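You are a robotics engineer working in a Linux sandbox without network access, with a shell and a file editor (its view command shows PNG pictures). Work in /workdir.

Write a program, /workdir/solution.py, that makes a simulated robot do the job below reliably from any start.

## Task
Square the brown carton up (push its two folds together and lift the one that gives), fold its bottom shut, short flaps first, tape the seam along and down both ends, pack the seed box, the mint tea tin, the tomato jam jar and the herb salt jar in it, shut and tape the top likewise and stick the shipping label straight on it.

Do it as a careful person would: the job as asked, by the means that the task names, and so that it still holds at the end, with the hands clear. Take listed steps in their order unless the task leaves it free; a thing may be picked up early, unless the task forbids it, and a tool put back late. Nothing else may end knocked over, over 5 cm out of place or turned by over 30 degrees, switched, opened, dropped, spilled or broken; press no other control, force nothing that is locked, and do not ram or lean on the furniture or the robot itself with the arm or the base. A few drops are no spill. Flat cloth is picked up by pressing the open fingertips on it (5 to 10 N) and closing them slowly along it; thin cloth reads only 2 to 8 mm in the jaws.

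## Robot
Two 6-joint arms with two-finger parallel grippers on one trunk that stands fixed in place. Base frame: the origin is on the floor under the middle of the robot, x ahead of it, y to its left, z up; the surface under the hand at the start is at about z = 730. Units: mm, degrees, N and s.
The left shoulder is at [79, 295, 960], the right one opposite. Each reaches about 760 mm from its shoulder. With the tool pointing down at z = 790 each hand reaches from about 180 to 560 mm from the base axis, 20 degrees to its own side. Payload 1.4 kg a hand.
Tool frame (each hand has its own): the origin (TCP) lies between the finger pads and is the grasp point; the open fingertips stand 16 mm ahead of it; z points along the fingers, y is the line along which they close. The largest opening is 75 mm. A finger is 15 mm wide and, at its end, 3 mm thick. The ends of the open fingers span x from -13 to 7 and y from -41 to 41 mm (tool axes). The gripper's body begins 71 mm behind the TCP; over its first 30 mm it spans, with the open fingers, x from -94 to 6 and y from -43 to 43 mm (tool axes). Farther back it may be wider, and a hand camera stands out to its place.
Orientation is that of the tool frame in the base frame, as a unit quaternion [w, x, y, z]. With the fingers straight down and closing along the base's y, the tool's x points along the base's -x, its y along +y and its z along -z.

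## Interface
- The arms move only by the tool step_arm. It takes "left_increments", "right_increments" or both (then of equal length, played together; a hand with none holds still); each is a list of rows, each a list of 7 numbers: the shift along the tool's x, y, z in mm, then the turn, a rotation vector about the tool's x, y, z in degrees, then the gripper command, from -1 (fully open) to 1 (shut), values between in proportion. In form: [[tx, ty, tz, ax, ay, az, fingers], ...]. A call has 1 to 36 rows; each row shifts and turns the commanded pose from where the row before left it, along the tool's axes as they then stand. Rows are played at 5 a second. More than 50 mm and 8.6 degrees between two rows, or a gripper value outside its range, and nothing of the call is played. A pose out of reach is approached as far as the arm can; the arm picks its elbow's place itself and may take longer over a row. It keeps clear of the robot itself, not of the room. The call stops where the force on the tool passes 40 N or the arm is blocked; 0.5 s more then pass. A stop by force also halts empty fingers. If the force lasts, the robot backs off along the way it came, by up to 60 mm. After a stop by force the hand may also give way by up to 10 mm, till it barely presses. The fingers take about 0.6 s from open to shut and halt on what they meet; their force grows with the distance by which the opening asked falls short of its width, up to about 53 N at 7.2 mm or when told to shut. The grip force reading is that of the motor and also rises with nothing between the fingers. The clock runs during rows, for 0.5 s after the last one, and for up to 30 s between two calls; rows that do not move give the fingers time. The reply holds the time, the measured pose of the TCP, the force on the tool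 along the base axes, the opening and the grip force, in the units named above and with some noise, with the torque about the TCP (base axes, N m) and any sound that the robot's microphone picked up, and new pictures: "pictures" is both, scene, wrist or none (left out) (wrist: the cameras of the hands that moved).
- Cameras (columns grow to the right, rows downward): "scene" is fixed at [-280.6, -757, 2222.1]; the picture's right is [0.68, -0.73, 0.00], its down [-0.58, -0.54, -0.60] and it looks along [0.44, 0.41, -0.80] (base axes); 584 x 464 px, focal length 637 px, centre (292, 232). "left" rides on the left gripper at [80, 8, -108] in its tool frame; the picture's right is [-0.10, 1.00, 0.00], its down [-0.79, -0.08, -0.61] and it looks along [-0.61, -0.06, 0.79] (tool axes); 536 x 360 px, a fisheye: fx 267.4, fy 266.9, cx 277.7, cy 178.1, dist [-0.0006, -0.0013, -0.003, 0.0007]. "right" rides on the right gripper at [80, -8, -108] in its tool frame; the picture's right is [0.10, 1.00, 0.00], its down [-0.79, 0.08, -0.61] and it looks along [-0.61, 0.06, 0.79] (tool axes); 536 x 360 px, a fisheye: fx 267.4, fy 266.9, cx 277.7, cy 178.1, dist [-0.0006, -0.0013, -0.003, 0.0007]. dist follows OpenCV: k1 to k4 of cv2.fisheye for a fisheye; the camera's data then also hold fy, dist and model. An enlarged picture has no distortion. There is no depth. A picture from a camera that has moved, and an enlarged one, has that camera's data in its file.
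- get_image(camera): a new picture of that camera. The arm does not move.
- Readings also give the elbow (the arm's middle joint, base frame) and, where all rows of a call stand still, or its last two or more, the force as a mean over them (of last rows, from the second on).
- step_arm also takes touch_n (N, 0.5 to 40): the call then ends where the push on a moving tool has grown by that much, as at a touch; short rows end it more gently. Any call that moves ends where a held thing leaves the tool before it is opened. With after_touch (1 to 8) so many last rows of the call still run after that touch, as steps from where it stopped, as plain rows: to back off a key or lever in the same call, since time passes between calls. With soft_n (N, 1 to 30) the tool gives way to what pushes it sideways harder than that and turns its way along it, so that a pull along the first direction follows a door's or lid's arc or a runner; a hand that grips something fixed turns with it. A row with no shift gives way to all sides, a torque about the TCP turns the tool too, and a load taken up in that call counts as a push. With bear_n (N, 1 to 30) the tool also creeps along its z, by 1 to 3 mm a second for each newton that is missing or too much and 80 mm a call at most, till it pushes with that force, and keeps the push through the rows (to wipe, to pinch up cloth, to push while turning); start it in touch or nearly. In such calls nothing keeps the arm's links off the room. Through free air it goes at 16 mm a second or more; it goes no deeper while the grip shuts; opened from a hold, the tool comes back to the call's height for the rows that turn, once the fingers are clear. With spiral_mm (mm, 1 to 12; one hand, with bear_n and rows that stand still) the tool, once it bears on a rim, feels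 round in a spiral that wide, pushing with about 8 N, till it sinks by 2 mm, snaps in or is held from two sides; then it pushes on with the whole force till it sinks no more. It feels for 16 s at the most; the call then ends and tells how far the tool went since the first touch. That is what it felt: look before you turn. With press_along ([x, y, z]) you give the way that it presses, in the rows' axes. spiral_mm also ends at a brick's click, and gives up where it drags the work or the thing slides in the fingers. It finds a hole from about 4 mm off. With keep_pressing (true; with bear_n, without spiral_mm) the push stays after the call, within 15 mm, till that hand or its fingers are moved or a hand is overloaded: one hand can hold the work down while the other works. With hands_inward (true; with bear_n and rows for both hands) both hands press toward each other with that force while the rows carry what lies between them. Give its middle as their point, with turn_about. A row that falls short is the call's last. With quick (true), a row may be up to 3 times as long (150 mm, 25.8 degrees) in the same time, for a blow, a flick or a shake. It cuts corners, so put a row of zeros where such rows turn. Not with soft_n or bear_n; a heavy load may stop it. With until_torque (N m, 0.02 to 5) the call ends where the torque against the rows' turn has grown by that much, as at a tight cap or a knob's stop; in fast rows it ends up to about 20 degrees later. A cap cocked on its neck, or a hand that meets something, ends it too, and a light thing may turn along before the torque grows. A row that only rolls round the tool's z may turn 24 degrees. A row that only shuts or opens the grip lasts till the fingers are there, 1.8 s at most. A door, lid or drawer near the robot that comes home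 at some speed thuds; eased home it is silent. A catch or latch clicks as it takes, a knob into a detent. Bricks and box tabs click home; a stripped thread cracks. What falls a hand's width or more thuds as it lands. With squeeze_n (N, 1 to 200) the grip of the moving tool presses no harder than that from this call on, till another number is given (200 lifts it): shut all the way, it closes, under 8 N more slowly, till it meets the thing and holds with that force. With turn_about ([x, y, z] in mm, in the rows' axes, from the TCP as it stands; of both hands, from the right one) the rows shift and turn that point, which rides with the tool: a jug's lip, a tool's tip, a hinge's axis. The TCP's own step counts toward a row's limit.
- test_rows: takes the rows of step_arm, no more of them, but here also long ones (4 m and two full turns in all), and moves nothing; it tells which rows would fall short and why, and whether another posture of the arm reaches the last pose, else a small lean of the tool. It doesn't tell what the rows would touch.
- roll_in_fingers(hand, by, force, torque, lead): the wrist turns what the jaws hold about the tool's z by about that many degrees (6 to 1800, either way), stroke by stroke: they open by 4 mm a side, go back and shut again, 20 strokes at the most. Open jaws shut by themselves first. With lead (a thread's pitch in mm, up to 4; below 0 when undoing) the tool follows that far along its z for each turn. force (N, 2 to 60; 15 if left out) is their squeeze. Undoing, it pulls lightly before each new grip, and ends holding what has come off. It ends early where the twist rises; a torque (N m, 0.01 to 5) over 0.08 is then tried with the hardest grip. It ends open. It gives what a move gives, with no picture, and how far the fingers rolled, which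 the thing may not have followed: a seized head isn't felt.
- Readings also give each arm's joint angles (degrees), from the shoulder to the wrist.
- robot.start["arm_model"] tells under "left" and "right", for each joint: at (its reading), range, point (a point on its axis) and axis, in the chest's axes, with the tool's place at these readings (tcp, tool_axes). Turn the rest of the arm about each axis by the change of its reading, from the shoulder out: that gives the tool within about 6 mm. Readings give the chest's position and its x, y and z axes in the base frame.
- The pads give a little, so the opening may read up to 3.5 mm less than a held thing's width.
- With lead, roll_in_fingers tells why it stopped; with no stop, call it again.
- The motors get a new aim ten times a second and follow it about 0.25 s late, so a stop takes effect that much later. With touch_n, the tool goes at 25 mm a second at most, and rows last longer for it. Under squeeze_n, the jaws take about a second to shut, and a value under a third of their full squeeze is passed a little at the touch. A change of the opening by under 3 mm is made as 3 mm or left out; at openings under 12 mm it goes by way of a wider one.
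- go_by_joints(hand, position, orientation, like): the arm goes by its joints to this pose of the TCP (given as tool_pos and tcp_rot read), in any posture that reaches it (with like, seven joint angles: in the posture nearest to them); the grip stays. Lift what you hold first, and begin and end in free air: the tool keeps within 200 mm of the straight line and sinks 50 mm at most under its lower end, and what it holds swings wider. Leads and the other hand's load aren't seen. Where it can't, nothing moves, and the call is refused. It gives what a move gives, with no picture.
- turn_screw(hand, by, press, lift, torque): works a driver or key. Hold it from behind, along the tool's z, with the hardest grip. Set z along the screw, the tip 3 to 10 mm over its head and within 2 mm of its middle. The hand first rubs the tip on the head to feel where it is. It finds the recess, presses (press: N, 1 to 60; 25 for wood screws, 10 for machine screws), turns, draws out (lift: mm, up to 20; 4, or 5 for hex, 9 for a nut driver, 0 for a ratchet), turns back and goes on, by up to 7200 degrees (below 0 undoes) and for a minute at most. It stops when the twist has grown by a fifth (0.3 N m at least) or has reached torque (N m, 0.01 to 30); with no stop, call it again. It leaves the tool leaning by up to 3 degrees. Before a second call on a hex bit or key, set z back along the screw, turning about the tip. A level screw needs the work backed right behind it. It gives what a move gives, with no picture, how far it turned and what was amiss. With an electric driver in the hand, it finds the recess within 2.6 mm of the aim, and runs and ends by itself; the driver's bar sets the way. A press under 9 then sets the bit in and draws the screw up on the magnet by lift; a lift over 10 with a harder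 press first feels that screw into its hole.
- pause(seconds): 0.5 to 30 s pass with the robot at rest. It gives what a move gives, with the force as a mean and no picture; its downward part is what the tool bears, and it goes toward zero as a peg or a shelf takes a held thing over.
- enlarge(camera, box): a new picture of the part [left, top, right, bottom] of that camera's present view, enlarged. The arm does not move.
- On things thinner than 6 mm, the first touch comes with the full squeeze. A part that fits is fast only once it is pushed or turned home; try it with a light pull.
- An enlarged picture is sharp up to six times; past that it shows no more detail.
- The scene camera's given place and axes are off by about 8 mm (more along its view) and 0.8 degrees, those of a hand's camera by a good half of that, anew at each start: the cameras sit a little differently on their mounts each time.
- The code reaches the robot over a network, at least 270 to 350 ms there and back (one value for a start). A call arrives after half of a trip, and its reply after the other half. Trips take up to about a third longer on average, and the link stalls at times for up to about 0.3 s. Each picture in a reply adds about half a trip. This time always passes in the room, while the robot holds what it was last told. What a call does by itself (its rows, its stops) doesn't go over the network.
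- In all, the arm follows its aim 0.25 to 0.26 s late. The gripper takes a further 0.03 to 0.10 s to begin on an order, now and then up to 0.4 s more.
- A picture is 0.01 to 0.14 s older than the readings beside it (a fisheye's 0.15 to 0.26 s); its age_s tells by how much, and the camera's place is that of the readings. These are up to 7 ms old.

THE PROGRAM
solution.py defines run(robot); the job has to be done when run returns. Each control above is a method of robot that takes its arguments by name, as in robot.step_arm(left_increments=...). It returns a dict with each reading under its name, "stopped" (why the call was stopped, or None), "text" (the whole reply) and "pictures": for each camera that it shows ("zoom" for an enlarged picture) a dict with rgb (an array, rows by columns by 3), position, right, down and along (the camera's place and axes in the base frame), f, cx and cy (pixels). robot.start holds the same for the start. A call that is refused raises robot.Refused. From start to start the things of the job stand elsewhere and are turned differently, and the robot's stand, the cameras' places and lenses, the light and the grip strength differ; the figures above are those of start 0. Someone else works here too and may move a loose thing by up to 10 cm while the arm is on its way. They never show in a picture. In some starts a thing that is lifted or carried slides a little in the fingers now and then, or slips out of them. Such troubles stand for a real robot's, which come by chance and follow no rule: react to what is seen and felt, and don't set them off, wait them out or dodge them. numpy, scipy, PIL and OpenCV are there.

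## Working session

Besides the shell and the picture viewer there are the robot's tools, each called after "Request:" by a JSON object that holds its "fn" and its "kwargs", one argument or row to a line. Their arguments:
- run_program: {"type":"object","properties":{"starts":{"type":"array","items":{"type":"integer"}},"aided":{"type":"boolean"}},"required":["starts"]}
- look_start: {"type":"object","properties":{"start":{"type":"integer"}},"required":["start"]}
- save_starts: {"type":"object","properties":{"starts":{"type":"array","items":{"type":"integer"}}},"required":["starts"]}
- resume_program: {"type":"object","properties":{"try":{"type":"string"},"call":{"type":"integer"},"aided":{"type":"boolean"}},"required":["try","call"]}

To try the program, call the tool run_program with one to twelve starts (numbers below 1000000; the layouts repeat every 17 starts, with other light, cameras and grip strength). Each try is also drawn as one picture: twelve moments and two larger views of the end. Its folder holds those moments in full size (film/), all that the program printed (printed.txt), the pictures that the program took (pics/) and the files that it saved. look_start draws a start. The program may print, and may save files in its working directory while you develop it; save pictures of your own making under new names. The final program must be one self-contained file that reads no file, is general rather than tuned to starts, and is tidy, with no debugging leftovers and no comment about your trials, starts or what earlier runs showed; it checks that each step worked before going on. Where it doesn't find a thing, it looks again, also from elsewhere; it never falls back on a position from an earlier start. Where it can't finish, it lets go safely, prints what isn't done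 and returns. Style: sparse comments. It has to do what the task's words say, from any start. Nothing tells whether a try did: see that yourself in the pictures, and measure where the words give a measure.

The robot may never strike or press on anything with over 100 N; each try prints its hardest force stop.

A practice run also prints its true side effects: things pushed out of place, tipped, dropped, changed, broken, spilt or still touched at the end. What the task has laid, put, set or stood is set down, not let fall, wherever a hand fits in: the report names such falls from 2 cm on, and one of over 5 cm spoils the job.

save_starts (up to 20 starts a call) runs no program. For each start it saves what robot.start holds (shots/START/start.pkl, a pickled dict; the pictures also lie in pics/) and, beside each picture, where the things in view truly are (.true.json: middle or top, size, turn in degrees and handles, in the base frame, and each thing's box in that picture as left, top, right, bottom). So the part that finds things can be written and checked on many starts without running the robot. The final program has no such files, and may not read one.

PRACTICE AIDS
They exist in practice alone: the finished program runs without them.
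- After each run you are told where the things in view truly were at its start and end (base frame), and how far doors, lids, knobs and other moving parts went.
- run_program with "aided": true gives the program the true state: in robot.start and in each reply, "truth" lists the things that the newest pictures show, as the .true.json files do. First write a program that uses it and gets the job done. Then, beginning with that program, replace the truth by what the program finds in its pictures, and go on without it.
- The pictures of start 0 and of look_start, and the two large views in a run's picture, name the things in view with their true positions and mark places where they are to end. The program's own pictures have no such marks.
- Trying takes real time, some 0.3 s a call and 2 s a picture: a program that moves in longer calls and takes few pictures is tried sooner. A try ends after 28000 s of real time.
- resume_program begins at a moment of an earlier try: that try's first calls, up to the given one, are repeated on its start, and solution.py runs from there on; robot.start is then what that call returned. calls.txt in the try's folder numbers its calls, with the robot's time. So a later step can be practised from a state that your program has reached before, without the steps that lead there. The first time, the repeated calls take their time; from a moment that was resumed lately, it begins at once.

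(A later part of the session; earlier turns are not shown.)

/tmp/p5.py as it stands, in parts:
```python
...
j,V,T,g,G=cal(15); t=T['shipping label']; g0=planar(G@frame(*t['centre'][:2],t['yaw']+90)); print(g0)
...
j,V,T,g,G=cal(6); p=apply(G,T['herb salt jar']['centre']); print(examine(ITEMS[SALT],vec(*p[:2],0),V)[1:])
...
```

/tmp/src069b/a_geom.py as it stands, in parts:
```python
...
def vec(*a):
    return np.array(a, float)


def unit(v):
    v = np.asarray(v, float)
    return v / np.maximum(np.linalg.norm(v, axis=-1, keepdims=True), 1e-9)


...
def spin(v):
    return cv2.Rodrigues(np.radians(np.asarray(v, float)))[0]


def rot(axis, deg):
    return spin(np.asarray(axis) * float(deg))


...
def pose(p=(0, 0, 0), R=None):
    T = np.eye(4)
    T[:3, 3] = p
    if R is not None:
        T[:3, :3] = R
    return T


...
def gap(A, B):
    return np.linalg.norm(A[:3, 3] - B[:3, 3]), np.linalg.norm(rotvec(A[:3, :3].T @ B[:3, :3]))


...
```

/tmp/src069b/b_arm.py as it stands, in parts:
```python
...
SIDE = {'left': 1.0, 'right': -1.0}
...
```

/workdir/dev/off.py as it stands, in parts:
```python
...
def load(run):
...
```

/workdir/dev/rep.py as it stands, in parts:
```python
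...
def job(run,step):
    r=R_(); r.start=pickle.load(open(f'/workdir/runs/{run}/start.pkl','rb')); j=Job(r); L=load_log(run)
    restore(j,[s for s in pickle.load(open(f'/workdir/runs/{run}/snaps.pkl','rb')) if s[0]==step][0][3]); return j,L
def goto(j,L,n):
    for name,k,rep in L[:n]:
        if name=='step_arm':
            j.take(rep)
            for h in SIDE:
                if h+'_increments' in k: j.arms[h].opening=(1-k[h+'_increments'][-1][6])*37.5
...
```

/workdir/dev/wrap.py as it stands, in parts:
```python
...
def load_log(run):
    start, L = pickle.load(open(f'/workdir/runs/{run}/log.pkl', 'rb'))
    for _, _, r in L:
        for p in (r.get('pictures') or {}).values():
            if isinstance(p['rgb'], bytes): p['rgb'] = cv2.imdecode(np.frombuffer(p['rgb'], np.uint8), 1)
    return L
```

```bash
cd /workdir && cat src/b_arm.py; cat dev/rep.py | head -60
```

```text
# ---------------------------------------------------------------- arms

SIDE = {'left': 1.0, 'right': -1.0}
OTHER = {'left': 'right', 'right': 'left'}
Q_LOW, Q_HIGH = vec(-148, -88, 2, -88, 2, -118), vec(173, 118, 175, 88, 178, 118)
JOINT_STIFFNESS = vec(250, 400, 250, 20, 15, 9)  # N m per radian
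FRICTION = vec(0.1, 0.22, 0.2, 0.5, 0.55, 0.55)  # degrees by which the joints stay behind
SAG = vec(0, 2.1, 0, 3.9, 13, 0)  # degrees that the readings miss, per metre of the hand's lever
TIP = vec(0, 0, 16)
BODY = [block((-200, 166), (-440, 440), (600, 892)), block((-105, -25), (-40, 40), (865, 1800))]

# A tool pose, and the force that the tool is to exert at one of its points.
Aim = namedtuple('Aim', 'T force at', defaults=((0, 0, 0), (0, 0, 0)))


def touch(F, place, R, point=TIP, force=(0, 0, 0)):
    """Bring a point of the tool to a place; place, tool axes and force are given in the frame F."""
    return Aim(F @ pose(vec(*place) - R @ point, R), F[:3, :3] @ force, point)


def beads(a, b, radius):
    n = int(np.linalg.norm(np.subtract(b, a)) / radius) + 2
    return np.c_[np.linspace(a, b, n), np.full(n, radius)]


def balls_at(T, balls):
    return np.c_[apply(T, balls[:, :3]), balls[:, 3]]


EMPTY = np.zeros((0, 4))
FINGER = np.array([(3, 12, 4), (-4, 12, 4), (1, 2, 6), (-10, 0, 5), (-1, -12, 8), (-18, -12, 7), (-3, -30, 11),
                   (-22, -28, 10), (-38, -30, 8), (-6, -52, 13), (-30, -50, 13), (-55, -50, 12), (-84, -58, 11)], float)
PALM = np.vstack([beads((-8, y, -77), (-80, y, -77), 16) for y in (-29, 0, 29)]
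                 + [beads((-44, 0, -100), (-44, 0, -166), 31), beads((-10, 0, -137), (70, 0, -128), 9), [(87, 0, -120, 19)]])
WRIST = np.vstack([beads((-74, 0, 0), (-30, 0, 10), 40), beads((0, 0, 0), (0, 0, 68), 32), [(18 * cos(a), 18 * sin(a), 87, 15) for a in range(0, 360, 60)]])


def hand_balls(opening):
    x, z, r = FINGER.T
    return np.vstack([np.c_[x, s * (opening / 2 + 0.8 * r), z, r] for s in (1, -1)] + [PALM])


class Arm:
    def __init__(self, name):
        self.name, s = name, SIDE[name]
        self.base = pose((60, 300 * s, 919))
        self.points = np.array([(60, 0, 919), (80, 0, 960), (80, 0, 1224), (325, 0, 1284), (399, 0, 1284), (434, 0, 1284)]) + 300 * s * Y
        self.joint_axes = [-s * Z, Y, Y, Y, s * Z, -s * X]
        self.tool = pose((565.3, 300 * s, 1240), axes(X, -Z))
        self.mount, self.cmd, self.read = pose(), None, None
        self.set_errors(np.zeros(18))
        self.opening, self.last_stop, self.slack, self.adrift = 75.0, np.zeros(6), np.zeros(6), False
        self.release()

    def release(self):
        self.load, self.carried = [], EMPTY

    def set_errors(self, e):
        """How the true arm differs from its readings: at the base, in the joints and at the camera."""
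        self.errors = np.array(e)
        self.base_error = self.base @ pose(e[:3], spin(e[3:6] - Y)) @ inv(self.base)
        self.joint_error = self.errors[6:12]
        self.camera = shifted(self.mount, e[12:15]) @ pose(R=spin(e[15:18]))

    def chain(self, q):
        R, p, joints = np.eye(3), np.zeros(3), []
        for point, axis, angle in zip(self.points, self.joint_axes, q - vec(0, 0, 90, 0, 90, 0)):
            pivot = R @ point + p
            joints.append((pivot, R @ axis))
            R = R @ rot(axis, angle)
            p = pivot - R @ point
        return pose(p, R) @ self.tool, joints

    def solve(self, T):
        """Joint angles for a pose as read, and how many degrees they keep from the limits."""
        s, x, z = SIDE[self.name], T[:3, 0], T[:3, 2]
        w = T[:3, 3] - 166.3 * z - 44 * x - vec(60, 300 * s, 960)
        azimuth = np.arctan2(w[1], w[0])
        out, across = vec(np.cos(azimuth), np.sin(azimuth), 0), vec(-np.sin(azimuth), np.cos(azimuth), 0)
        pitch = np.arctan2(-z[2], z @ out)
        pitch += 2 * np.pi * (pitch < -0.75 * np.pi)
        ahead, under = out * np.cos(pitch) - Z * np.sin(pitch), -out * np.sin(pitch) - Z * np.cos(pitch)
        yaw = np.arcsin(np.clip(z @ across, -1, 1))
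        roll = np.arctan2(-under @ T[:3, 1], under @ x)
        r, h = (w - 74 * ahead) @ out - 20, (w - 74 * ahead)[2]
        reach = np.hypot(r, h)
        bend = np.arccos(np.clip((reach ** 2 - 264 ** 2 - 252.24 ** 2) / (2 * 264 * 252.24), -1, 1))
        shoulder = np.arctan2(r, h) - np.arctan2(252.24 * np.sin(bend), 264 + 252.24 * np.cos(bend))
        q = np.degrees([-s * azimuth, shoulder, bend, pitch - shoulder - bend, s * yaw, -s * roll]) + vec(0, 0, 13.76, 76.24, 90, 0)
        return q, min((q - Q_LOW).min(), (Q_HIGH - q).min(), (516 - reach) / 2)

    def torques(self, q, loads):
        T, joints = self.chain(q)
        pivots, directions = map(np.array, zip(*joints))
        return sum((np.cross(apply(T, at) - pivots, f) * directions).sum(1) for f, at in loads) / 1000

    def sag(self, q):
        return SAG * self.torques(q, [(-Z, (-44, 0, -110))])

    def true(self, q, sag=None):
        return self.base_error @ self.chain(q + self.joint_error + (self.sag(q) if sag is None else sag))[0]

    def now(self):
        return self.true(self.solve(self.read)[0])

    def joints_for(self, aim):
        """Joint angles to command so that the soft joints end at the aim, and their margin."""
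        aim = aim if isinstance(aim, Aim) else Aim(aim)
        q, margin = self.solve(inv(self.base_error) @ aim.T)
        loads = [(f, at) for f, at in self.load + [aim[1:]] if any(f)]
        q = q - self.joint_error - self.sag(q) + (np.degrees(self.torques(q, loads) / JOINT_STIFFNESS) if loads else 0)
        return q, min(margin + 2, (q - Q_LOW).min(), (Q_HIGH - q).min()) if q[2] > 30 else min(margin, 2)

    def lead(self, q):
        """By how much to aim beyond the next stop q, to make up for friction."""
        self.slack, self.last_stop = np.clip(self.slack + q - self.last_stop, -FRICTION, FRICTION), q
        return self.slack

    def command(self, aim):
        unloaded = self.joints_for(aim.T if isinstance(aim, Aim) else aim)[0]
        return self.chain(self.joints_for(aim)[0] + self.lead(unloaded))[0]

    def balls(self, q, opening=None, carried=None):
        """Spheres (x, y, z, radius) that fill the arm, the hand and what it carries."""
        T, joints = self.true(q), self.chain(q + self.joint_error)[1]
        p = [pivot for pivot, _ in joints]
        knee = p[3] - 215 * rot(joints[2][1], 13.76) @ unit(p[3] - p[2])
        hand = np.vstack([hand_balls(self.opening if opening is None else opening), self.carried if carried is None else carried])
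        wrist = pose(p[4], axes(SIDE[self.name] * joints[4][1], p[4] - p[3]))
        links = np.vstack([beads(p[1] + 0.3 * (p[2] - p[1]), p[2], 40), *(beads(p[2] + s * joints[2][1], knee + s * joints[2][1], 45) for s in (-22, 22)),
                           beads(knee, p[3], 38), balls_at(wrist, WRIST)])
        return np.vstack([balls_at(self.base_error, links), balls_at(T, hand)])

    def balls_now(self):
        return self.balls(self.solve(self.read)[0])


def clearance(balls, parts):
    return min([(p.distance(balls[:, :3]) - balls[:, 3]).min(initial=999) for p in parts], default=999)


def spacing(a, b):
    d2 = (a[:, :3] ** 2).sum(1)[:, None] + (b[:, :3] ** 2).sum(1) - 2 * a[:, :3] @ b[:, :3].T
    return (np.sqrt(d2.clip(0)) - a[:, 3:] - b[:, 3]).min()


class Motion:
    """Moves the arms in true coordinates and keeps track of what stands on the table."""

    def __init__(self, robot):
        self.robot, self.heard, self.things = robot, [], {}
        self.arms = {h: Arm(h) for h in SIDE}
        self.left, self.right = self.arms.values()
        self.take(robot.start)
        for arm in self.arms.values():
            arm.cmd = arm.read

    def take(self, reply):
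        self.reply = reply
        for h, arm in self.arms.items():
            w, *v = reply[h + '_tcp_rot']
            arm.read = pose(reply[h + '_tool_pos'], rot(unit(v), 2 * np.degrees(np.arctan2(np.linalg.norm(v), w))))
        for line in reply['text'].splitlines():
            if line.startswith('heard:'):
                self.heard += [sound.strip() for sound in line[6:].split(',')]

    def width(self, hand):
        return self.reply[hand + '_width']

    def force(self, hand):
        return vec(*self.reply.get(hand + '_mean force', self.reply[hand + '_force']))

    def play(self, paths, openings=None, **options):
        """Play commanded poses, one a row."""
        count = max(map(len, paths.values()))
        for first in range(0, count, 36):
            rows = {h: [] for h in paths}
            for h, i in itertools.product(paths, range(first, min(first + 36, count))):
                arm, T = self.arms[h], paths[h][min(i, len(paths[h]) - 1)]
                if openings and h in openings:
                    arm.opening = openings[h][min(i, len(openings[h]) - 1)]
                mm, deg = gap(arm.cmd, T)
                T = blend(arm.cmd, T, min(1, 49 / max(mm, 1), 8.5 / max(deg, 1)))
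                step, arm.cmd = inv(arm.cmd) @ T, T
                rows[h].append([*step[:3, 3].tolist(), *rotvec(step[:3, :3]).tolist(), float(1 - arm.opening / 37.5)])
            self.take(self.robot.step_arm(**{h + '_increments': r for h, r in rows.items()}, **options))
            stopped, text = self.reply['stopped'], self.reply['text']
            for h in paths:
                if (stopped or f'{h} hand out of reach' in text) and (stopped or not self.anchor(h)):
                    arm = self.arms[h]
                    arm.cmd = arm.chain(arm.joints_for(arm.now())[0])[0] if arm.load else arm.read
                    self.anchor(h)
            if stopped:
                raise (Slipped if 'left the tool' in stopped else Trouble)(stopped)

    def anchor(self, hand):
        """Rows are steps from the commanded pose, which a stop or a row that falls short leaves in doubt: set it anew."""
        arm = self.arms[hand]
        arm.adrift = True
        with suppress(self.robot.Refused):
            self.take(self.robot.go_by_joints(hand=hand, position=arm.cmd[:3, 3].tolist(), orientation=quaternion(arm.cmd[:3, :3]).tolist(),
                                              like=self.reply[hand + '_joint angles']))
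            arm.adrift = bool(self.reply['stopped'])
        return not arm.adrift

    def tip(self, hand, point=TIP):
        return apply(self.arms[hand].now(), point)

    def move(self, mm=25, deg=6, hold=0, openings=None, **goals):
        """Go through the aims on straight lines, both hands in step."""
        if not goals:
            return
        goals = {h: g if isinstance(g, list) else [g] for h, g in goals.items()}
        paths, now = {h: [] for h in goals}, {h: self.arms[h].cmd for h in goals}
        for k in range(max(map(len, goals.values()))):
            to = {h: self.arms[h].command(g[min(k, len(g) - 1)]) for h, g in goals.items()}
            n = int(np.ceil(max(max(np.divide(gap(now[h], to[h]), (mm, deg))) for h in goals) + 0.01))
            for h in goals:
                paths[h] += [blend(now[h], to[h], (i + 1) / n) for i in range(n)]
            now = to
        self.play({h: p + p[-1:] * hold for h, p in paths.items()}, openings)

    def jaws(self, hand, *openings, hold=3, **options):
        self.play({hand: [self.arms[hand].cmd] * (len(openings) + hold)}, {hand: openings}, **options)

    def rest(self, seconds):
        self.take(self.robot.pause(seconds=seconds))

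    def rise(self, *hands, by=60, mm=20):
        self.move(mm=mm, **{h: shifted(self.arms[h].now(), by * Z) for h in hands})

    def obstacles(self, *but):
        return [p for name, parts in self.things.items() if name not in but for p in parts]

    def room(self, hand, q, parts, other=None, opening=None):
        """The least distance of an arm at these angles from the table, the robot and the parts."""
        balls = self.arms[hand].balls(q, opening)
        least = min((balls[:, 2] - balls[:, 3]).min() - TABLE, clearance(balls, parts + BODY))
        return least if other is None else min(least, spacing(balls, other))

    def travel(self, hand, goal, opening=None, hold=0, speed=1.0):
        """Go to the aim in joint space, over or round whatever is in the way."""
        arm = self.arms[hand]
        arm.opening = arm.opening if opening is None else opening
        parts, other = self.obstacles(), self.arms[OTHER[hand]].balls_now()
        start, end = arm.solve(arm.cmd)[0], arm.joints_for(goal)[0]
        room = lambda q: self.room(hand, q, parts, other)
        need = min(25, room(start) - 3, room(end) - 3)

        def between(a, b, step):
            return list(np.linspace(a, b, int(abs(b - a).max() / step) + 2)[1:])

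        def raised(q, up, back):
            T = shifted(arm.true(q), up * Z + back * unit((arm.base[:3, 3] - arm.true(q)[:3, 3]) * (1, 1, 0)))
            return np.clip(arm.joints_for(T)[0], Q_LOW + 3, Q_HIGH - 3)

        def routes():
            yield []
            for up, back in ((50, 0), (100, 20), (170, 60), (60, 100), (240, 120)):
                a, b = raised(start, up, back), raised(end, up, back)
                yield from ([raised((start + end) / 2, up, back)], [a], [b], [a, b])
            for turn, up in itertools.product((start[0], end[0], 0, -25), (0, 100)):
                home = vec(turn, -15, 90, 70, 90, (start[5] + end[5]) / 2)
                yield [raised(start, up, 0), home, raised(end, up, 0)]

        best = -np.inf, None
        for via in routes():
            stops, least = [start, *via, end], np.inf
            for q in (q for a, b in zip(stops, stops[1:]) for q in between(a, b, 4)):
                least = min(least, room(q))
                if least < best[0]:
                    break
            best = max(best, (least, stops), key=lambda r: r[0])
            if least >= need:
                break
        if best[0] < min(need, 0) - 10 or spacing(arm.balls(end), other) < -12:
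            raise Trouble(f'the {hand} arm has no free way')
        stops = [start] + [q + arm.lead(q) for q in best[1][1:]]
        dense = [arm.chain(q)[0] for a, b in zip(stops, stops[1:]) for q in between(a, b, 0.5)]
        length = np.cumsum([max(np.divide(gap(A, B), (40 * speed, 7.5 * speed))) for A, B in zip([arm.cmd] + dense, dense)])
        t = np.linspace(0, 1, int(length[-1] * 1.2) + 3)[1:]
        rows = np.searchsorted(length, length[-1] * (t - 0.35 * sin(360 * t) / np.pi / 2)).clip(max=len(dense) - 1)
        self.play({hand: [dense[i] for i in rows[:-1]] + dense[-1:] * (hold + 1)})
        if arm.adrift:
            self.anchor(hand)


# offline access to a run: job(run, step) restores a snapshot; at(j, L, n) takes call n
__name__='x'
exec(open('/workdir/dev/off.py').read()); exec(open('/workdir/dev/wrap.py').read())
def job(run,step):
    r=R_(); r.start=pickle.load(open(f'/workdir/runs/{run}/start.pkl','rb')); j=Job(r); L=load_log(run)
    restore(j,[s for s in pickle.load(open(f'/workdir/runs/{run}/snaps.pkl','rb')) if s[0]==step][0][3]); return j,L
def goto(j,L,n):
    for name,k,rep in L[:n]:
        if name=='step_arm':
            j.take(rep)
            for h in SIDE:
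                if h+'_increments' in k: j.arms[h].opening=(1-k[h+'_increments'][-1][6])*37.5
def views_at(j,L,*ns):
    V=[]
    for n in ns:
        goto(j,L,n); (c,p),=L[n-1][2]['pictures'].items(); V.append(j.view('scene' if c=='zoom' else c,p))
    return V
```

```bash
cd /workdir && cat > /tmp/a.py <<'E'
exec(open('/workdir/dev/rep.py').read())
j,L=job('071_start67',6)
np.set_printoptions(precision=1,suppress=True,linewidth=200)
for n in range(362,368):
    name,k,rep=L[n-1]
    goto(j,L,n)
    print(n,name,{a:(len(b) if a.endswith('increments') else b) for a,b in k.items()})
    print('   ',rep['stopped'],rep['right_tool_pos'],rep['right_joint angles'],rep['right_force'], [l for l in rep['text'].splitlines() if 'reach' in l or 'heard' in l or 'short' in l])
E
python3 /tmp/a.py; sed -n '360,368p' runs/071_start67/calls.txt | cut -c1-250; grep -n "travel" runs/071_start67/dbg.txt | sed -n 1,3p | cut -c1-200
```

```text
362 step_arm {'right_increments': 6}
    None [380.1, 61.0, 841.1] [44.3, 65.8, 0.0, 35.1, 78.9, 88.3, 42.7] [0.2, -0.1, -0.7] []
363 step_arm {'right_increments': 30}
    None [406.2, 72.7, 921.2] [43.3, 64.5, 0.0, 18.6, 86.0, 88.4, 42.7] [1.9, 1.8, -1.7] ['right hand out of reach, approached as far as the arm can: row 5 (row 5: joint 4 at its end (1 is at the shoulder); short by 12.0 mm and 1.0 degrees)']
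364 go_by_joints {'hand': 'right', 'position': [406.2, 72.7, 921.2], 'orientation': [0.06002590676936258, -0.006002590676936139, 0.9954296205919347, 0.0740319516822143], 'like': [43.3, 64.5, 0.0, 18.6, 86.0, 88.4, 42.7]}
    None [407.3, 74.4, 922.5] [43.3, 65.0, 0.0, 17.4, 86.3, 88.4, 42.7] [-1.5, -1.1, -0.2] []
365 step_arm {'right_increments': 36}
    stopped in row 35 (right hand): the force on the tool passed its limit at 43 N (the readings are from after the stop); the commanded pose is now the measured one [451.7, -163.8, 861.0] [30.0, 20.3, 0.0, 115.8, 18.9, 103.1, -71.3] [-2.2, -0.2, 5.2] []
366 go_by_joints {'hand': 'right', 'position': [451.7, -163.8, 861.0], 'orientation': [0.1619332163195617, -0.7346969999683857, 0.6337386367074237, -0.17992579591062519], 'like': [30.0, 20.3, 0.0, 115.8, 18.9, 103.1, -71.3]}
    None [452.5, -163.8, 862.1] [30.1, 20.2, 0.0, 115.8, 18.9, 103.3, -71.3] [-0.9, -0.1, 2.3] []
367 step_arm {'right_increments': 8}
    None [445.5, -161.1, 965.8] [29.0, 11.3, 0.0, 100.6, 43.8, 98.3, -71.5] [-0.2, 0.0, -1.4] []
360 1120.6 s step_arm
361 1123.3 s step_arm
362 1125.6 s step_arm
363 1127.8 s step_arm
364 1129.5 s go_by_joints
365 1137.4 s step_arm
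366 1138.6 s go_by_joints
367 1141.1 s step_arm
368 1148.5 s step_arm
2:  1 t4 dropping:2391<travel:452<park:910<survey:1003<get_ready:2157 L(286,347,1029) f(2,0,1) w75 
3:  2 t7 dropping:2391<travel:452<look:949<survey:1004<get_ready:2157 R(214,-106,933) f(2,2,0) w75 
4:  4 t10 dropping:2391<travel:452<look:949<survey:1004<get_ready:2157 R(254,-201,885) f(2,0,0) w75 
```

```bash
cd /workdir && cat > /tmp/a.py <<'E'
exec(open('/workdir/dev/rep.py').read())
import glob,os,re
np.set_printoptions(precision=0,suppress=True,linewidth=200)
for d in sorted(glob.glob('/workdir/runs/06[5-9]*')+glob.glob('/workdir/runs/07*')):
    run=os.path.basename(d)
    try: L=load_log(run)
    except Exception as e: continue
    dbg=open(d+'/dbg.txt').read().splitlines()
    for n,(name,k,rep) in enumerate(L,1):
        if rep and isinstance(rep,dict) and 'out of reach' in rep.get('text',''):
            l=[l for l in rep['text'].splitlines() if 'out of reach' in l][0]
            h=l.split()[0]
            nx=L[n] if n<len(L) else None
            g=np.linalg.norm(np.array(nx[1]['position'])-rep[h+'_tool_pos']) if nx and nx[0]=='go_by_joints' else -1
            who=[x for x in dbg if re.match(r'\s*%d t'%n,x)]
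            print(run,n,len(k.get(h+'_increments',[])),'gap %.0f'%g,l[l.index('(row'):][:90].replace('(1 is at the shoulder)',''), re.sub(r':\d+','',who[0].split()[2])[:60] if who else '')
E
python3 /tmp/a.py
```

```text
066_start8 26 16 gap -1 (row 3: the arm would meet the other arm; short by 9.0 mm and 3.0 degrees) travel<fold_long<attempt<fold_shut
066_start8 27 16 gap -1 (row 1: the arm would meet the other arm; short by 8.0 mm and 6.0 degrees) fold_long<attempt<fold_shut
066_start8 31 5 gap -1 (row 1: the arm would meet the other arm; short by 24.0 mm and 4.0 degrees) attempt<fold_shut
066_start8 32 7 gap -1 (row 1: the arm would meet the other arm; short by 11.0 mm and 0.0 degrees) attempt<fold_shut
066_start8 33 27 gap -1 (row 1: the arm would meet the other arm; short by 18.0 mm and 3.0 degrees) travel<park<locate<locate_standing<fold_sh
066_start8 34 24 gap -1 (row 1: the arm would meet the other arm; short by 22.0 mm and 2.0 degrees) travel<park<locate<locate_standing<fold_sh
066_start8 38 29 gap -1 (row 1: the arm would meet the other arm; short by 16.0 mm and 3.0 degrees) travel<look<locate<locate_standing<fold_sh
066_start8 40 3 gap -1 (row 1: the arm would meet the other arm; short by 7.0 mm and 2.0 degrees) travel<fold_long<attempt<fold_shut
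066_start8 41 15 gap -1 (row 1: the arm would meet the other arm; short by 10.0 mm and 4.0 degrees) travel<fold_long<attempt<fold_shut
066_start8 42 15 gap -1 (row 1: the arm would meet the other arm; short by 8.0 mm and 6.0 degrees) fold_long<attempt<fold_shut
066_start8 46 5 gap -1 (row 1: the arm would meet the other arm; short by 23.0 mm and 3.0 degrees) attempt<fold_shut
066_start8 47 7 gap -1 (row 1: the arm would meet the other arm; short by 10.0 mm and 0.0 degrees) attempt<fold_shut
066_start8 48 27 gap -1 (row 1: the arm would meet the other arm; short by 18.0 mm and 3.0 degrees) travel<park<locate<locate_standing<fold_sh
066_start8 49 24 gap 581 (row 1: the arm would meet the other arm; short by 23.0 mm and 2.0 degrees) 
066_start8 55 24 gap 0 (row 12: the arm would meet the other arm; short by 21.0 mm and 6.0 degrees) 
067_start17 273 8 gap 0 (row 7: joint 4 at its end ; short by 11.0 mm and 0.0 degrees) 
067_start19 102 2 gap 6 (row 2: joint 4 at its end ; short by 5.0 mm and 0.0 degrees) 
067_start20 311 9 gap 69 (row 1: the arm would meet the robot's body; short by 6.0 mm and 0.0 degrees) 
067_start24 202 7 gap 0 (row 5: joint 4 at its end ; short by 7.0 mm and 0.0 degrees) 
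067_start30 129 4 gap 6 (row 1: the arm can't take that pose from this posture; short by 0.0 mm and 5.0 degrees) 
067_start30 239 13 gap 82 (row 1: the arm would meet the robot's body; short by 8.0 mm and 0.0 degrees) 
067_start30 242 32 gap 80 (row 2: the arm would meet the robot's body; short by 7.0 mm and 0.0 degrees) 
067_start30 252 27 gap 0 (row 22: the arm would meet the robot's body; short by 4.0 mm and 5.0 degrees) 
067_start30 254 13 gap 0 (row 3: the arm would meet the robot's body; short by 3.0 mm and 1.0 degrees) 
067_start30 256 28 gap 65 (row 1: the arm would meet the robot's body; short by 4.0 mm and 1.0 degrees) 
067_start30 266 9 gap 0 (row 7: the arm would meet the robot's body; short by 6.0 mm and 0.0 degrees) 
067_start30 268 17 gap 0 (row 4: the arm would meet the robot's body; short by 6.0 mm and 0.0 degrees) 
067_start30 270 29 gap 56 (row 1: the arm would meet the robot's body; short by 5.0 mm and 0.0 degrees) 
067_start30 280 7 gap 0 (row 6: the arm would meet the robot's body; short by 16.0 mm and 5.0 degrees) 
067_start30 282 15 gap 0 (row 4: the arm would meet the robot's body; short by 8.0 mm and 1.0 degrees) 
067_start30 284 32 gap 82 (row 1: the arm would meet the robot's body; short by 4.0 mm and 0.0 degrees) 
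067_start30 294 12 gap 0 (row 10: the arm would meet the robot's body; short by 14.0 mm and 3.0 degrees) 
067_start30 296 18 gap 79 (row 6: the arm would meet the robot's body; short by 8.0 mm and 1.0 degrees) 
067_start30 299 29 gap 55 (row 1: the arm would meet the robot's body; short by 3.0 mm and 0.0 degrees) 
067_start30 309 8 gap 0 (row 7: the arm would meet the robot's body; short by 17.0 mm and 2.0 degrees) 
067_start30 311 17 gap 0 (row 5: the arm would meet the robot's body; short by 8.0 mm and 0.0 degrees) 
067_start30 313 31 gap 70 (row 1: the arm would meet the robot's body; short by 3.0 mm and 0.0 degrees) 
067_start30 323 29 gap 0 (row 24: the arm would meet the robot's body; short by 4.0 mm and 3.0 degrees) 
067_start30 325 14 gap 0 (row 4: the arm would meet the robot's body; short by 8.0 mm and 3.0 degrees) 
067_start30 327 28 gap 62 (row 2: the arm would meet the robot's body; short by 7.0 mm and 1.0 degrees) 
067_start30 337 10 gap 0 (row 9: the arm would meet the robot's body; short by 13.0 mm and 2.0 degrees) 
067_start30 339 14 gap 0 (row 3: the arm would meet the robot's body; short by 4.0 mm and 0.0 degrees) 
067_start30 341 30 gap -1 (row 1: the arm would meet the robot's body; short by 4.0 mm and 0.0 degrees) draw_near<bring<pack<fill
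067_start30 350 25 gap 0 (row 20: the arm would meet the robot's body; short by 9.0 mm and 6.0 degrees) 
067_start30 352 14 gap 0 (row 4: the arm would meet the robot's body; short by 8.0 mm and 3.0 degrees) 
067_start30 354 27 gap 54 (row 1: the arm would meet the robot's body; short by 5.0 mm and 1.0 degrees) 
067_start30 364 20 gap 0 (row 15: the arm would meet the robot's body; short by 4.0 mm and 3.0 degrees) 
067_start30 366 14 gap 0 (row 4: the arm would meet the robot's body; short by 8.0 mm and 3.0 degrees) 
067_start30 368 28 gap 63 (row 1: the arm would meet the robot's body; short by 4.0 mm and 1.0 degrees) 
067_start31 159 4 gap 7 (row 1: the arm can't take that pose from this posture; short by 0.0 mm and 4.0 degrees) 
067_start33 196 7 gap 7 (row 7: joint 4 at its end ; short by 5.0 mm and 0.0 degrees) 
068_start0 141 33 gap 8 (row 11: joint 4 at its end ; short by 16.0 mm and 5.0 degrees) 
068_start0 143 19 gap 8 (row 1: joint 4 at its end ; short by 8.0 mm and 4.0 degrees) 
068_start0 145 36 gap 8 (row 2: joint 4 at its end ; short by 4.0 mm and 2.0 degrees) 
068_start0 147 14 gap 8 (row 1: joint 4 at its end ; short by 15.0 mm and 8.0 degrees) 
068_start0 150 7 gap 8 (row 4: joint 4 at its end ; short by 14.0 mm and 0.0 degrees) 
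068_start0 152 26 gap 8 (row 2: joint 4 at its end ; short by 6.0 mm and 2.0 degrees) 
068_start0 154 18 gap 8 (row 1: joint 4 at its end ; short by 9.0 mm and 5.0 degrees) 
068_start0 156 36 gap 8 (row 2: joint 4 at its end ; short by 4.0 mm and 2.0 degrees) 
068_start0 158 12 gap 8 (row 1: joint 4 at its end ; short by 17.0 mm and 8.0 degrees) 
068_start0 161 7 gap 8 (row 2: joint 4 at its end ; short by 10.0 mm and 0.0 degrees) 
068_start0 163 25 gap 8 (row 2: joint 4 at its end ; short by 7.0 mm and 3.0 degrees) 
068_start0 165 18 gap 8 (row 1: joint 4 at its end ; short by 9.0 mm and 5.0 degrees) 
068_start0 167 36 gap 8 (row 2: joint 4 at its end ; short by 3.0 mm and 3.0 degrees) 
068_start0 169 11 gap 8 (row 1: joint 4 at its end ; short by 16.0 mm and 8.0 degrees) 
068_start0 172 7 gap 8 (row 2: joint 4 at its end ; short by 10.0 mm and 0.0 degrees) 
068_start0 174 25 gap 8 (row 2: joint 4 at its end ; short by 4.0 mm and 2.0 degrees) 
068_start0 176 18 gap 8 (row 1: joint 4 at its end ; short by 8.0 mm and 5.0 degrees) 
068_start0 178 36 gap 8 (row 2: joint 4 at its end ; short by 4.0 mm and 3.0 degrees) 
068_start0 180 9 gap 8 (row 1: joint 4 at its end ; short by 13.0 mm and 7.0 degrees) 
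068_start0 183 7 gap 8 (row 2: joint 4 at its end ; short by 6.0 mm and 0.0 degrees) 
068_start0 185 25 gap 8 (row 2: joint 4 at its end ; short by 6.0 mm and 2.0 degrees) 
068_start0 187 18 gap 8 (row 1: joint 4 at its end ; short by 8.0 mm and 4.0 degrees) 
068_start0 189 36 gap 8 (row 2: joint 4 at its end ; short by 3.0 mm and 3.0 degrees) 
068_start0 191 8 gap 8 (row 1: joint 4 at its end ; short by 14.0 mm and 7.0 degrees) 
068_start0 194 7 gap 8 (row 2: joint 4 at its end ; short by 5.0 mm and 0.0 degrees) 
068_start0 196 25 gap 8 (row 2: joint 4 at its end ; short by 7.0 mm and 3.0 degrees) 
068_start0 198 18 gap 8 (row 1: joint 4 at its end ; short by 8.0 mm and 4.0 degrees) 
068_start0 200 36 gap 8 (row 2: joint 4 at its end ; short by 4.0 mm and 2.0 degrees) 
068_start0 202 8 gap 8 (row 1: joint 4 at its end ; short by 13.0 mm and 7.0 degrees) 
068_start0 205 7 gap 8 (row 2: joint 4 at its end ; short by 7.0 mm and 0.0 degrees) 
068_start0 207 24 gap 8 (row 2: joint 4 at its end ; short by 7.0 mm and 3.0 degrees) 
068_start0 209 17 gap 8 (row 1: joint 4 at its end ; short by 9.0 mm and 5.0 degrees) 
068_start0 211 36 gap 8 (row 2: joint 4 at its end ; short by 3.0 mm and 3.0 degrees) 
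068_start0 213 7 gap 8 (row 1: joint 4 at its end ; short by 14.0 mm and 7.0 degrees) 
068_start0 216 7 gap 8 (row 2: joint 4 at its end ; short by 6.0 mm and 0.0 degrees) 
068_start0 218 24 gap 8 (row 2: joint 4 at its end ; short by 7.0 mm and 3.0 degrees) 
068_start0 220 17 gap 8 (row 1: joint 4 at its end ; short by 8.0 mm and 4.0 degrees) 
068_start0 223 6 gap 9 (row 1: joint 4 at its end ; short by 3.0 mm and 2.0 degrees) 
068_start0 226 7 gap 9 (row 2: joint 4 at its end ; short by 8.0 mm and 0.0 degrees) 
068_start11 56 7 gap 0 (row 5: joint 4 at its end ; short by 11.0 mm and 0.0 degrees) 
068_start11 136 34 gap 156 (row 2: joint 6 at its end ; short by 3.0 mm and 4.0 degrees) 
068_start11 231 34 gap 219 (row 3: joint 6 at its end ; short by 7.0 mm and 6.0 degrees) 
068_start11 293 35 gap 154 (row 2: joint 6 at its end ; short by 3.0 mm and 4.0 degrees) 
068_start15 126 5 gap 7 (row 1: the arm is stretched; short by 19.0 mm and 4.0 degrees) 
068_start15 229 7 gap 0 (row 3: joint 4 at its end ; short by 4.0 mm and 0.0 degrees) 
068_start15 300 7 gap 0 (row 5: joint 4 at its end ; short by 17.0 mm and 0.0 degrees) 
068_start2 127 33 gap 231 (row 4: joint 6 at its end ; short by 4.0 mm and 3.0 degrees) 
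068_start2 329 26 gap 78 (row 15: the arm is stretched; short by 4.0 mm and 3.0 degrees) 
068_start5 108 33 gap 9 (row 15: joint 4 at its end ; short by 7.0 mm and 3.0 degrees) 
068_start5 110 15 gap 9 (row 1: joint 4 at its end ; short by 10.0 mm and 5.0 degrees) 
068_start5 117 10 gap 31 (row 1: joint 4 at its end ; short by 4.0 mm and 2.0 degrees) 
068_start5 299 3 gap 7 (row 3: the arm can't take that pose from this posture; short by 5.0 mm and 0.0 degrees) 
068_start6 232 7 gap 0 (row 7: joint 4 at its end ; short by 8.0 mm and 0.0 degrees) 
068_start9 110 33 gap 159 (row 2: joint 6 at its end ; short by 3.0 mm and 5.0 degrees) 
069_start39 164 31 gap 204 (row 5: joint 6 at its end ; short by 8.0 mm and 7.0 degrees) 
069_start40 230 17 gap 0 (row 10: joint 4 at its end ; short by 10.0 mm and 3.0 degrees) 
069_start40 233 18 gap 0 (row 17: joint 4 at its end ; short by 6.0 mm and 2.0 degrees) 
069_start40 235 5 gap 0 (row 2: joint 4 at its end ; short by 6.0 mm and 3.0 degrees) 
069_start40 237 21 gap 51 (row 2: joint 4 at its end ; short by 7.0 mm and 3.0 degrees) 
069_start40 240 17 gap 427 (row 1: joint 6 at its end ; short by 9.0 mm and 1.0 degrees) 
069_start40 246 18 gap 0 (row 11: joint 4 at its end ; short by 19.0 mm and 5.0 degrees) 
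069_start40 250 5 gap 0 (row 1: joint 4 at its end ; short by 7.0 mm and 3.0 degrees) 
069_start40 252 23 gap 79 (row 2: joint 4 at its end ; short by 8.0 mm and 3.0 degrees) 
069_start40 255 17 gap 402 (row 2: joint 6 at its end ; short by 20.0 mm and 3.0 degrees) 
069_start40 261 18 gap 0 (row 11: joint 4 at its end ; short by 9.0 mm and 3.0 degrees) 
069_start40 265 5 gap 0 (row 1: joint 4 at its end ; short by 7.0 mm and 3.0 degrees) 
069_start40 267 5 gap 0 (row 2: joint 4 at its end ; short by 6.0 mm and 3.0 degrees) 
069_start40 269 14 gap 0 (row 3: joint 4 at its end ; short by 10.0 mm and 2.0 degrees) 
069_start40 274 10 gap 20 (row 6: joint 4 at its end ; short by 7.0 mm and 1.0 degrees) 
069_start40 318 28 gap 0 (row 13: joint 4 at its end ; short by 17.0 mm and 8.0 degrees) 
069_start40 321 20 gap 0 (row 18: joint 4, 6 at its end ; short by 13.0 mm and 5.0 degrees) 
069_start40 323 14 gap 0 (row 1: joint 4, 6 at its end ; short by 4.0 mm and 2.0 degrees) 
069_start40 325 9 gap 0 (row 1: joint 4, 6 at its end ; short by 6.0 mm and 3.0 degrees) 
069_start40 334 13 gap 0 (row 6: joint 4 at its end ; short by 24.0 mm and 7.0 degrees) 
069_start40 336 19 gap 0 (row 13: joint 6 at its end ; short by 15.0 mm and 3.0 degrees) 
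069_start40 338 19 gap 0 (row 3: joint 6 at its end ; short by 8.0 mm and 2.0 degrees) 
069_start40 340 21 gap 0 (row 3: joint 6 at its end ; short by 9.0 mm and 3.0 degrees) 
069_start40 342 36 gap 126 (row 2: joint 6 at its end ; short by 7.0 mm and 2.0 degrees) 
069_start40 351 15 gap 14 (row 3: joint 6 at its end ; short by 6.0 mm and 5.0 degrees) 
069_start40 353 7 gap 0 (row 5: joint 4 at its end ; short by 5.0 mm and 0.0 degrees) 
069_start40 358 20 gap 0 (row 10: joint 4 at its end ; short by 18.0 mm and 5.0 degrees) 
069_start40 360 22 gap 0 (row 17: joint 6 at its end ; short by 5.0 mm and 3.0 degrees) 
069_start40 362 27 gap 0 (row 23: joint 4 at its end ; short by 10.0 mm and 3.0 degrees) 
069_start40 364 6 gap 0 (row 1: joint 4 at its end ; short by 7.0 mm and 3.0 degrees) 
069_start40 366 36 gap 156 (row 1: joint 4 at its end ; short by 5.0 mm and 3.0 degrees) 
069_start40 369 8 gap 53 (row 1: joint 6 at its end ; short by 5.0 mm and 1.0 degrees) 
069_start42 451 7 gap 0 (row 7: joint 4 at its end ; short by 6.0 mm and 0.0 degrees) 
069_start42 462 7 gap 0 (row 7: joint 4 at its end ; short by 8.0 mm and 0.0 degrees) 
069_start42 473 7 gap 0 (row 7: joint 4 at its end ; short by 7.0 mm and 0.0 degrees) 
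069_start42 484 7 gap 0 (row 7: joint 4 at its end ; short by 13.0 mm and 0.0 degrees) 
069_start42 495 7 gap 0 (row 7: joint 4 at its end ; short by 16.0 mm and 1.0 degrees) 
071_start53 115 2 gap 0 (row 2: joint 4 at its end ; short by 7.0 mm and 0.0 degrees) 
071_start58 507 3 gap 13 (row 3: the arm is stretched; short by 10.0 mm and 0.0 degrees) 
071_start59 415 27 gap 180 (row 10: the arm can't take that pose from this posture; short by 12.0 mm and 3.0 degrees) 
071_start61 4 9 gap 0 (row 7: the arm would meet the robot's body; short by 7.0 mm and 3.0 degrees) 
071_start67 363 30 gap 0 (row 5: joint 4 at its end ; short by 12.0 mm and 1.0 degrees) 
071_start67 486 7 gap 0 (row 6: joint 4 at its end ; short by 6.0 mm and 0.0 degrees) 
071_start67 498 7 gap 0 (row 7: joint 4 at its end ; short by 15.0 mm and 0.0 degrees) 
071_start67 509 7 gap 0 (row 6: joint 4 at its end ; short by 9.0 mm and 1.0 degrees) 
071_start67 520 7 gap 0 (row 6: joint 4 at its end ; short by 15.0 mm and 1.0 degrees) 
071_start67 563 7 gap 0 (row 7: joint 4 at its end ; short by 8.0 mm and 0.0 degrees) 
071_start67 594 7 gap 0 (row 7: joint 4 at its end ; short by 8.0 mm and 0.0 degrees) 
```

```bash
cd /workdir && cat dev/t_inject.py; cat > /tmp/a.py <<'E'
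exec(open('/workdir/dev/rep.py').read())
j,L=job('071_start67',4)
for n in range(176,192):
    name,k,rep=L[n-1]
    print(n,name,{a:(len(b) if a.endswith('increments') else '') for a,b in k.items()},str(rep['stopped'])[:80],rep['right_tool_pos'],rep['right_width'],rep['right_force'],[l[:100] for l in rep['text'].splitlines() if 'reach' in l or 'heard' in l or 'short' in l])
E
python3 /tmp/a.py
```

```text
def run(robot):
    def steps(j):
        rng = np.random.default_rng(int(abs(robot.start['right_force'][0] * 1000 + robot.start['left_tool_pos'][0] * 10 + robot.start['right_tool_pos'][1] * 10)))
        kind = rng.choice(['gun', 'item', None], p=(0.5, 0.3, 0.2)); count = [int(rng.choice([1, 2, 3, 3, 4] if kind == 'gun' else [1, 2, 3, 4, 5]))]
        f = rng.uniform(0.15, 1); print('inject', kind, count, end=' '); armed = [False]
        def arm_it():
            play = j.play
            def dropping(paths, openings=None, **o):
                h = list(paths)[0]; stack = [s.name for s in traceback.extract_stack()]
                if stack[-2] == 'travel' and len(j.arms[h].carried) and (kind == 'gun' and len(j.right.carried) > 1 and j.grip is GUN_GRIP or kind == 'item' and 'set_down' in stack and 'pack' in stack):
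                    count[0] -= 1
                    if count[0] == 0:
                        P = paths[h]; k = max(int(f * (len(P) - 4)), 1)
                        play({h: P[:k + 3]}, {h: [0] * k + [j.width(h) + 12]}); dbg('DROP at %.2f' % f)
                        j.jaws(h, 0, hold=3)
                        raise Slipped('test drop')
                return play(paths, openings, **o)
            j.play = dropping
        arm_it()
        return j.steps()
    develop(robot, steps=steps, shots=('ends',))
176 step_arm {'left_increments': 8} None [544.3, -409.7, 1037.3] 21.8 [1.4, -1.5, -5.0] []
177 step_arm {'left_increments': 13} stopped in row 8 (left hand): the held thing left the tool; the commanded pose i [543.9, -409.6, 1034.2] 21.8 [0.1, -0.9, -4.6] []
178 go_by_joints {'hand': '', 'position': '', 'orientation': '', 'like': ''} None [543.7, -409.6, 1033.2] 21.8 [0.2, -0.1, -3.6] []
179 step_arm {'left_increments': 4} None [543.6, -409.6, 1033.0] 21.8 [-0.8, -0.4, -3.1] []
180 step_arm {'left_increments': 7} None [543.6, -409.5, 1032.7] 21.8 [-0.2, -0.2, -2.4] []
181 step_arm {'left_increments': 15} None [543.5, -409.5, 1032.2] 21.8 [-1.1, 0.4, -3.5] []
182 step_arm {'right_increments': 19} None [528.7, -520.9, 922.8] 34.8 [-3.2, 3.2, -0.1] []
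183 step_arm {'right_increments': 4} None [527.9, -522.8, 919.4] 21.8 [-0.2, 0.9, -0.1] []
184 step_arm {'right_increments': 4} None [517.5, -522.0, 907.6] 21.8 [-1.2, 0.9, 0.0] []
185 step_arm {'right_increments': 7} None [468.9, -526.9, 968.7] 21.8 [0.1, 1.2, -6.0] []
186 step_arm {'right_increments': 22} None [372.8, -592.0, 804.1] 22.0 [0.9, 2.6, -0.5] []
187 step_arm {'right_increments': 4} None [365.8, -593.8, 764.1] 21.8 [-0.4, -0.2, 0.8] []
188 step_arm {'right_increments': 4} None [365.8, -594.3, 757.4] 21.8 [-1.6, 2.2, 15.5] []
189 step_arm {'right_increments': 2} None [366.1, -593.2, 757.0] 21.8 [-2.9, 2.3, 18.3] []
190 step_arm {'right_increments': 4} None [355.2, -595.7, 747.2] 54.8 [0.8, 0.1, 3.9] []
191 step_arm {'right_increments': 6} None [358.2, -598.2, 832.6] 54.8 [0.3, -0.2, -1.4] []
```

```bash
cd /workdir && cat > /tmp/a.py <<'E'
exec(open('/workdir/dev/rep.py').read())
import glob,os,re
np.set_printoptions(precision=1,suppress=True,linewidth=200)
def P(rep,h):
    w,*v=rep[h+'_tcp_rot']; return pose(rep[h+'_tool_pos'], rot(unit(v), 2*np.degrees(np.arctan2(np.linalg.norm(v), w))))
for d in sorted(glob.glob('/workdir/runs/071*')):
    run=os.path.basename(d); L=load_log(run); st=pickle.load(open(d+'/start.pkl','rb'))
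    dbg={int(x.split()[0]):x for x in open(d+'/dbg.txt') if re.match(r'\s*\d+ t\d',x)}
    cmd={h:P(st,h) for h in SIDE}; G={h:[] for h in SIDE}; stops=[]
    for n,(name,k,rep) in enumerate(L,1):
        if name=='go_by_joints':
            w,*v=k['orientation']; cmd[k['hand']]=pose(k['position'], rot(unit(v), 2*np.degrees(np.arctan2(np.linalg.norm(v), w))))
        if name=='step_arm':
            if rep['stopped']: stops.append(n)
            for h in SIDE:
                R=k.get(h+'_increments',[])
                for r in R: cmd[h]=cmd[h]@pose(r[:3],spin(vec(*r[3:6])))
                if R and n in dbg and '<travel' in dbg[n] and not rep['stopped'] and not any(np.abs(R[-1][:6])>1e-6) and abs(rep[h+'_width']-22)>2 and 'reach' not in rep['text']:
                    G[h].append((n,*gap(cmd[h],P(rep,h))))
    for h in SIDE:
        g=np.array(G[h]); print(run,h[0],len(g),'mm',np.percentile(g[:,1],(50,90,100)),'deg',np.percentile(g[:,2],(50,90,100)),g[g[:,1]>7,0].astype(int)[:12],stops if h=='left' else '')
E
python3 /tmp/a.py
```

```text
071_start52 l 51 mm [3.2 4.3 5.6] deg [0.8 1.2 1.4] [] []
071_start52 r 54 mm [4.2 6.3 8.8] deg [0.9 1.1 1.7] [177 478] 
071_start53 l 53 mm [3.3 5.1 7.6] deg [1.  1.4 1.8] [ 21 276] []
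071_start53 r 26 mm [2.5 4.  4.6] deg [0.9 1.1 1.2] [] 
071_start55 l 48 mm [3.1 5.4 6.1] deg [0.9 1.1 1.3] [] []
071_start55 r 54 mm [2.8 5.1 7.2] deg [0.8 1.  1.8] [333] 
071_start56 l 49 mm [3.2 4.8 8.4] deg [1.  1.3 2.8] [361] []
071_start56 r 54 mm [4.5 6.4 7.9] deg [0.8 1.2 1.6] [377 382 394 525] 
071_start57 l 54 mm [3.  4.8 5.6] deg [0.8 1.2 1.7] [] []
071_start57 r 53 mm [2.6 4.3 9.4] deg [0.7 1.1 2.1] [347] 
071_start58 l 48 mm [3.5 6.4 8.5] deg [0.8 1.2 1.4] [321 367 377 481 485] []
071_start58 r 46 mm [3.9 6.4 8.3] deg [0.9 1.2 1.6] [350 416 457 460] 
071_start59 l 43 mm [ 3.7  7.3 16.9] deg [0.9 1.3 2.1] [327 341 346 402 588 592] [223, 499, 557]
071_start59 r 67 mm [ 2.9  4.4 17. ] deg [0.8 1.1 5. ] [568] 
071_start61 l 48 mm [3.2 5.  6.9] deg [0.9 1.1 1.5] [] []
071_start61 r 54 mm [2.7 4.3 5.9] deg [0.9 1.1 1.3] [] 
071_start62 l 43 mm [3.2 5.2 7.1] deg [0.8 1.  1.6] [257] []
071_start62 r 48 mm [ 4.5  6.7 10.9] deg [0.8 1.  1.9] [294 308 334 491] 
071_start64 l 56 mm [2.7 4.8 6.2] deg [0.8 1.  1.2] [] []
071_start64 r 47 mm [3.4 5.5 6.2] deg [0.9 1.3 1.7] [] 
071_start65 l 43 mm [3.  4.3 6.6] deg [0.8 1.  1.4] [] []
071_start65 r 58 mm [3.4 6.  8. ] deg [0.9 1.2 1.6] [166 373] 
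071_start67 l 37 mm [ 4.4  6.1 19.2] deg [0.8 1.3 1.8] [488 555 586] [177, 365, 482, 495, 506, 517, 528, 540, 560, 571, 591]
071_start67 r 55 mm [ 3.9 13.5 22.9] deg [0.9 3.1 3.7] [196 198 201 251 253 304 313 329 332 341 358] 
```

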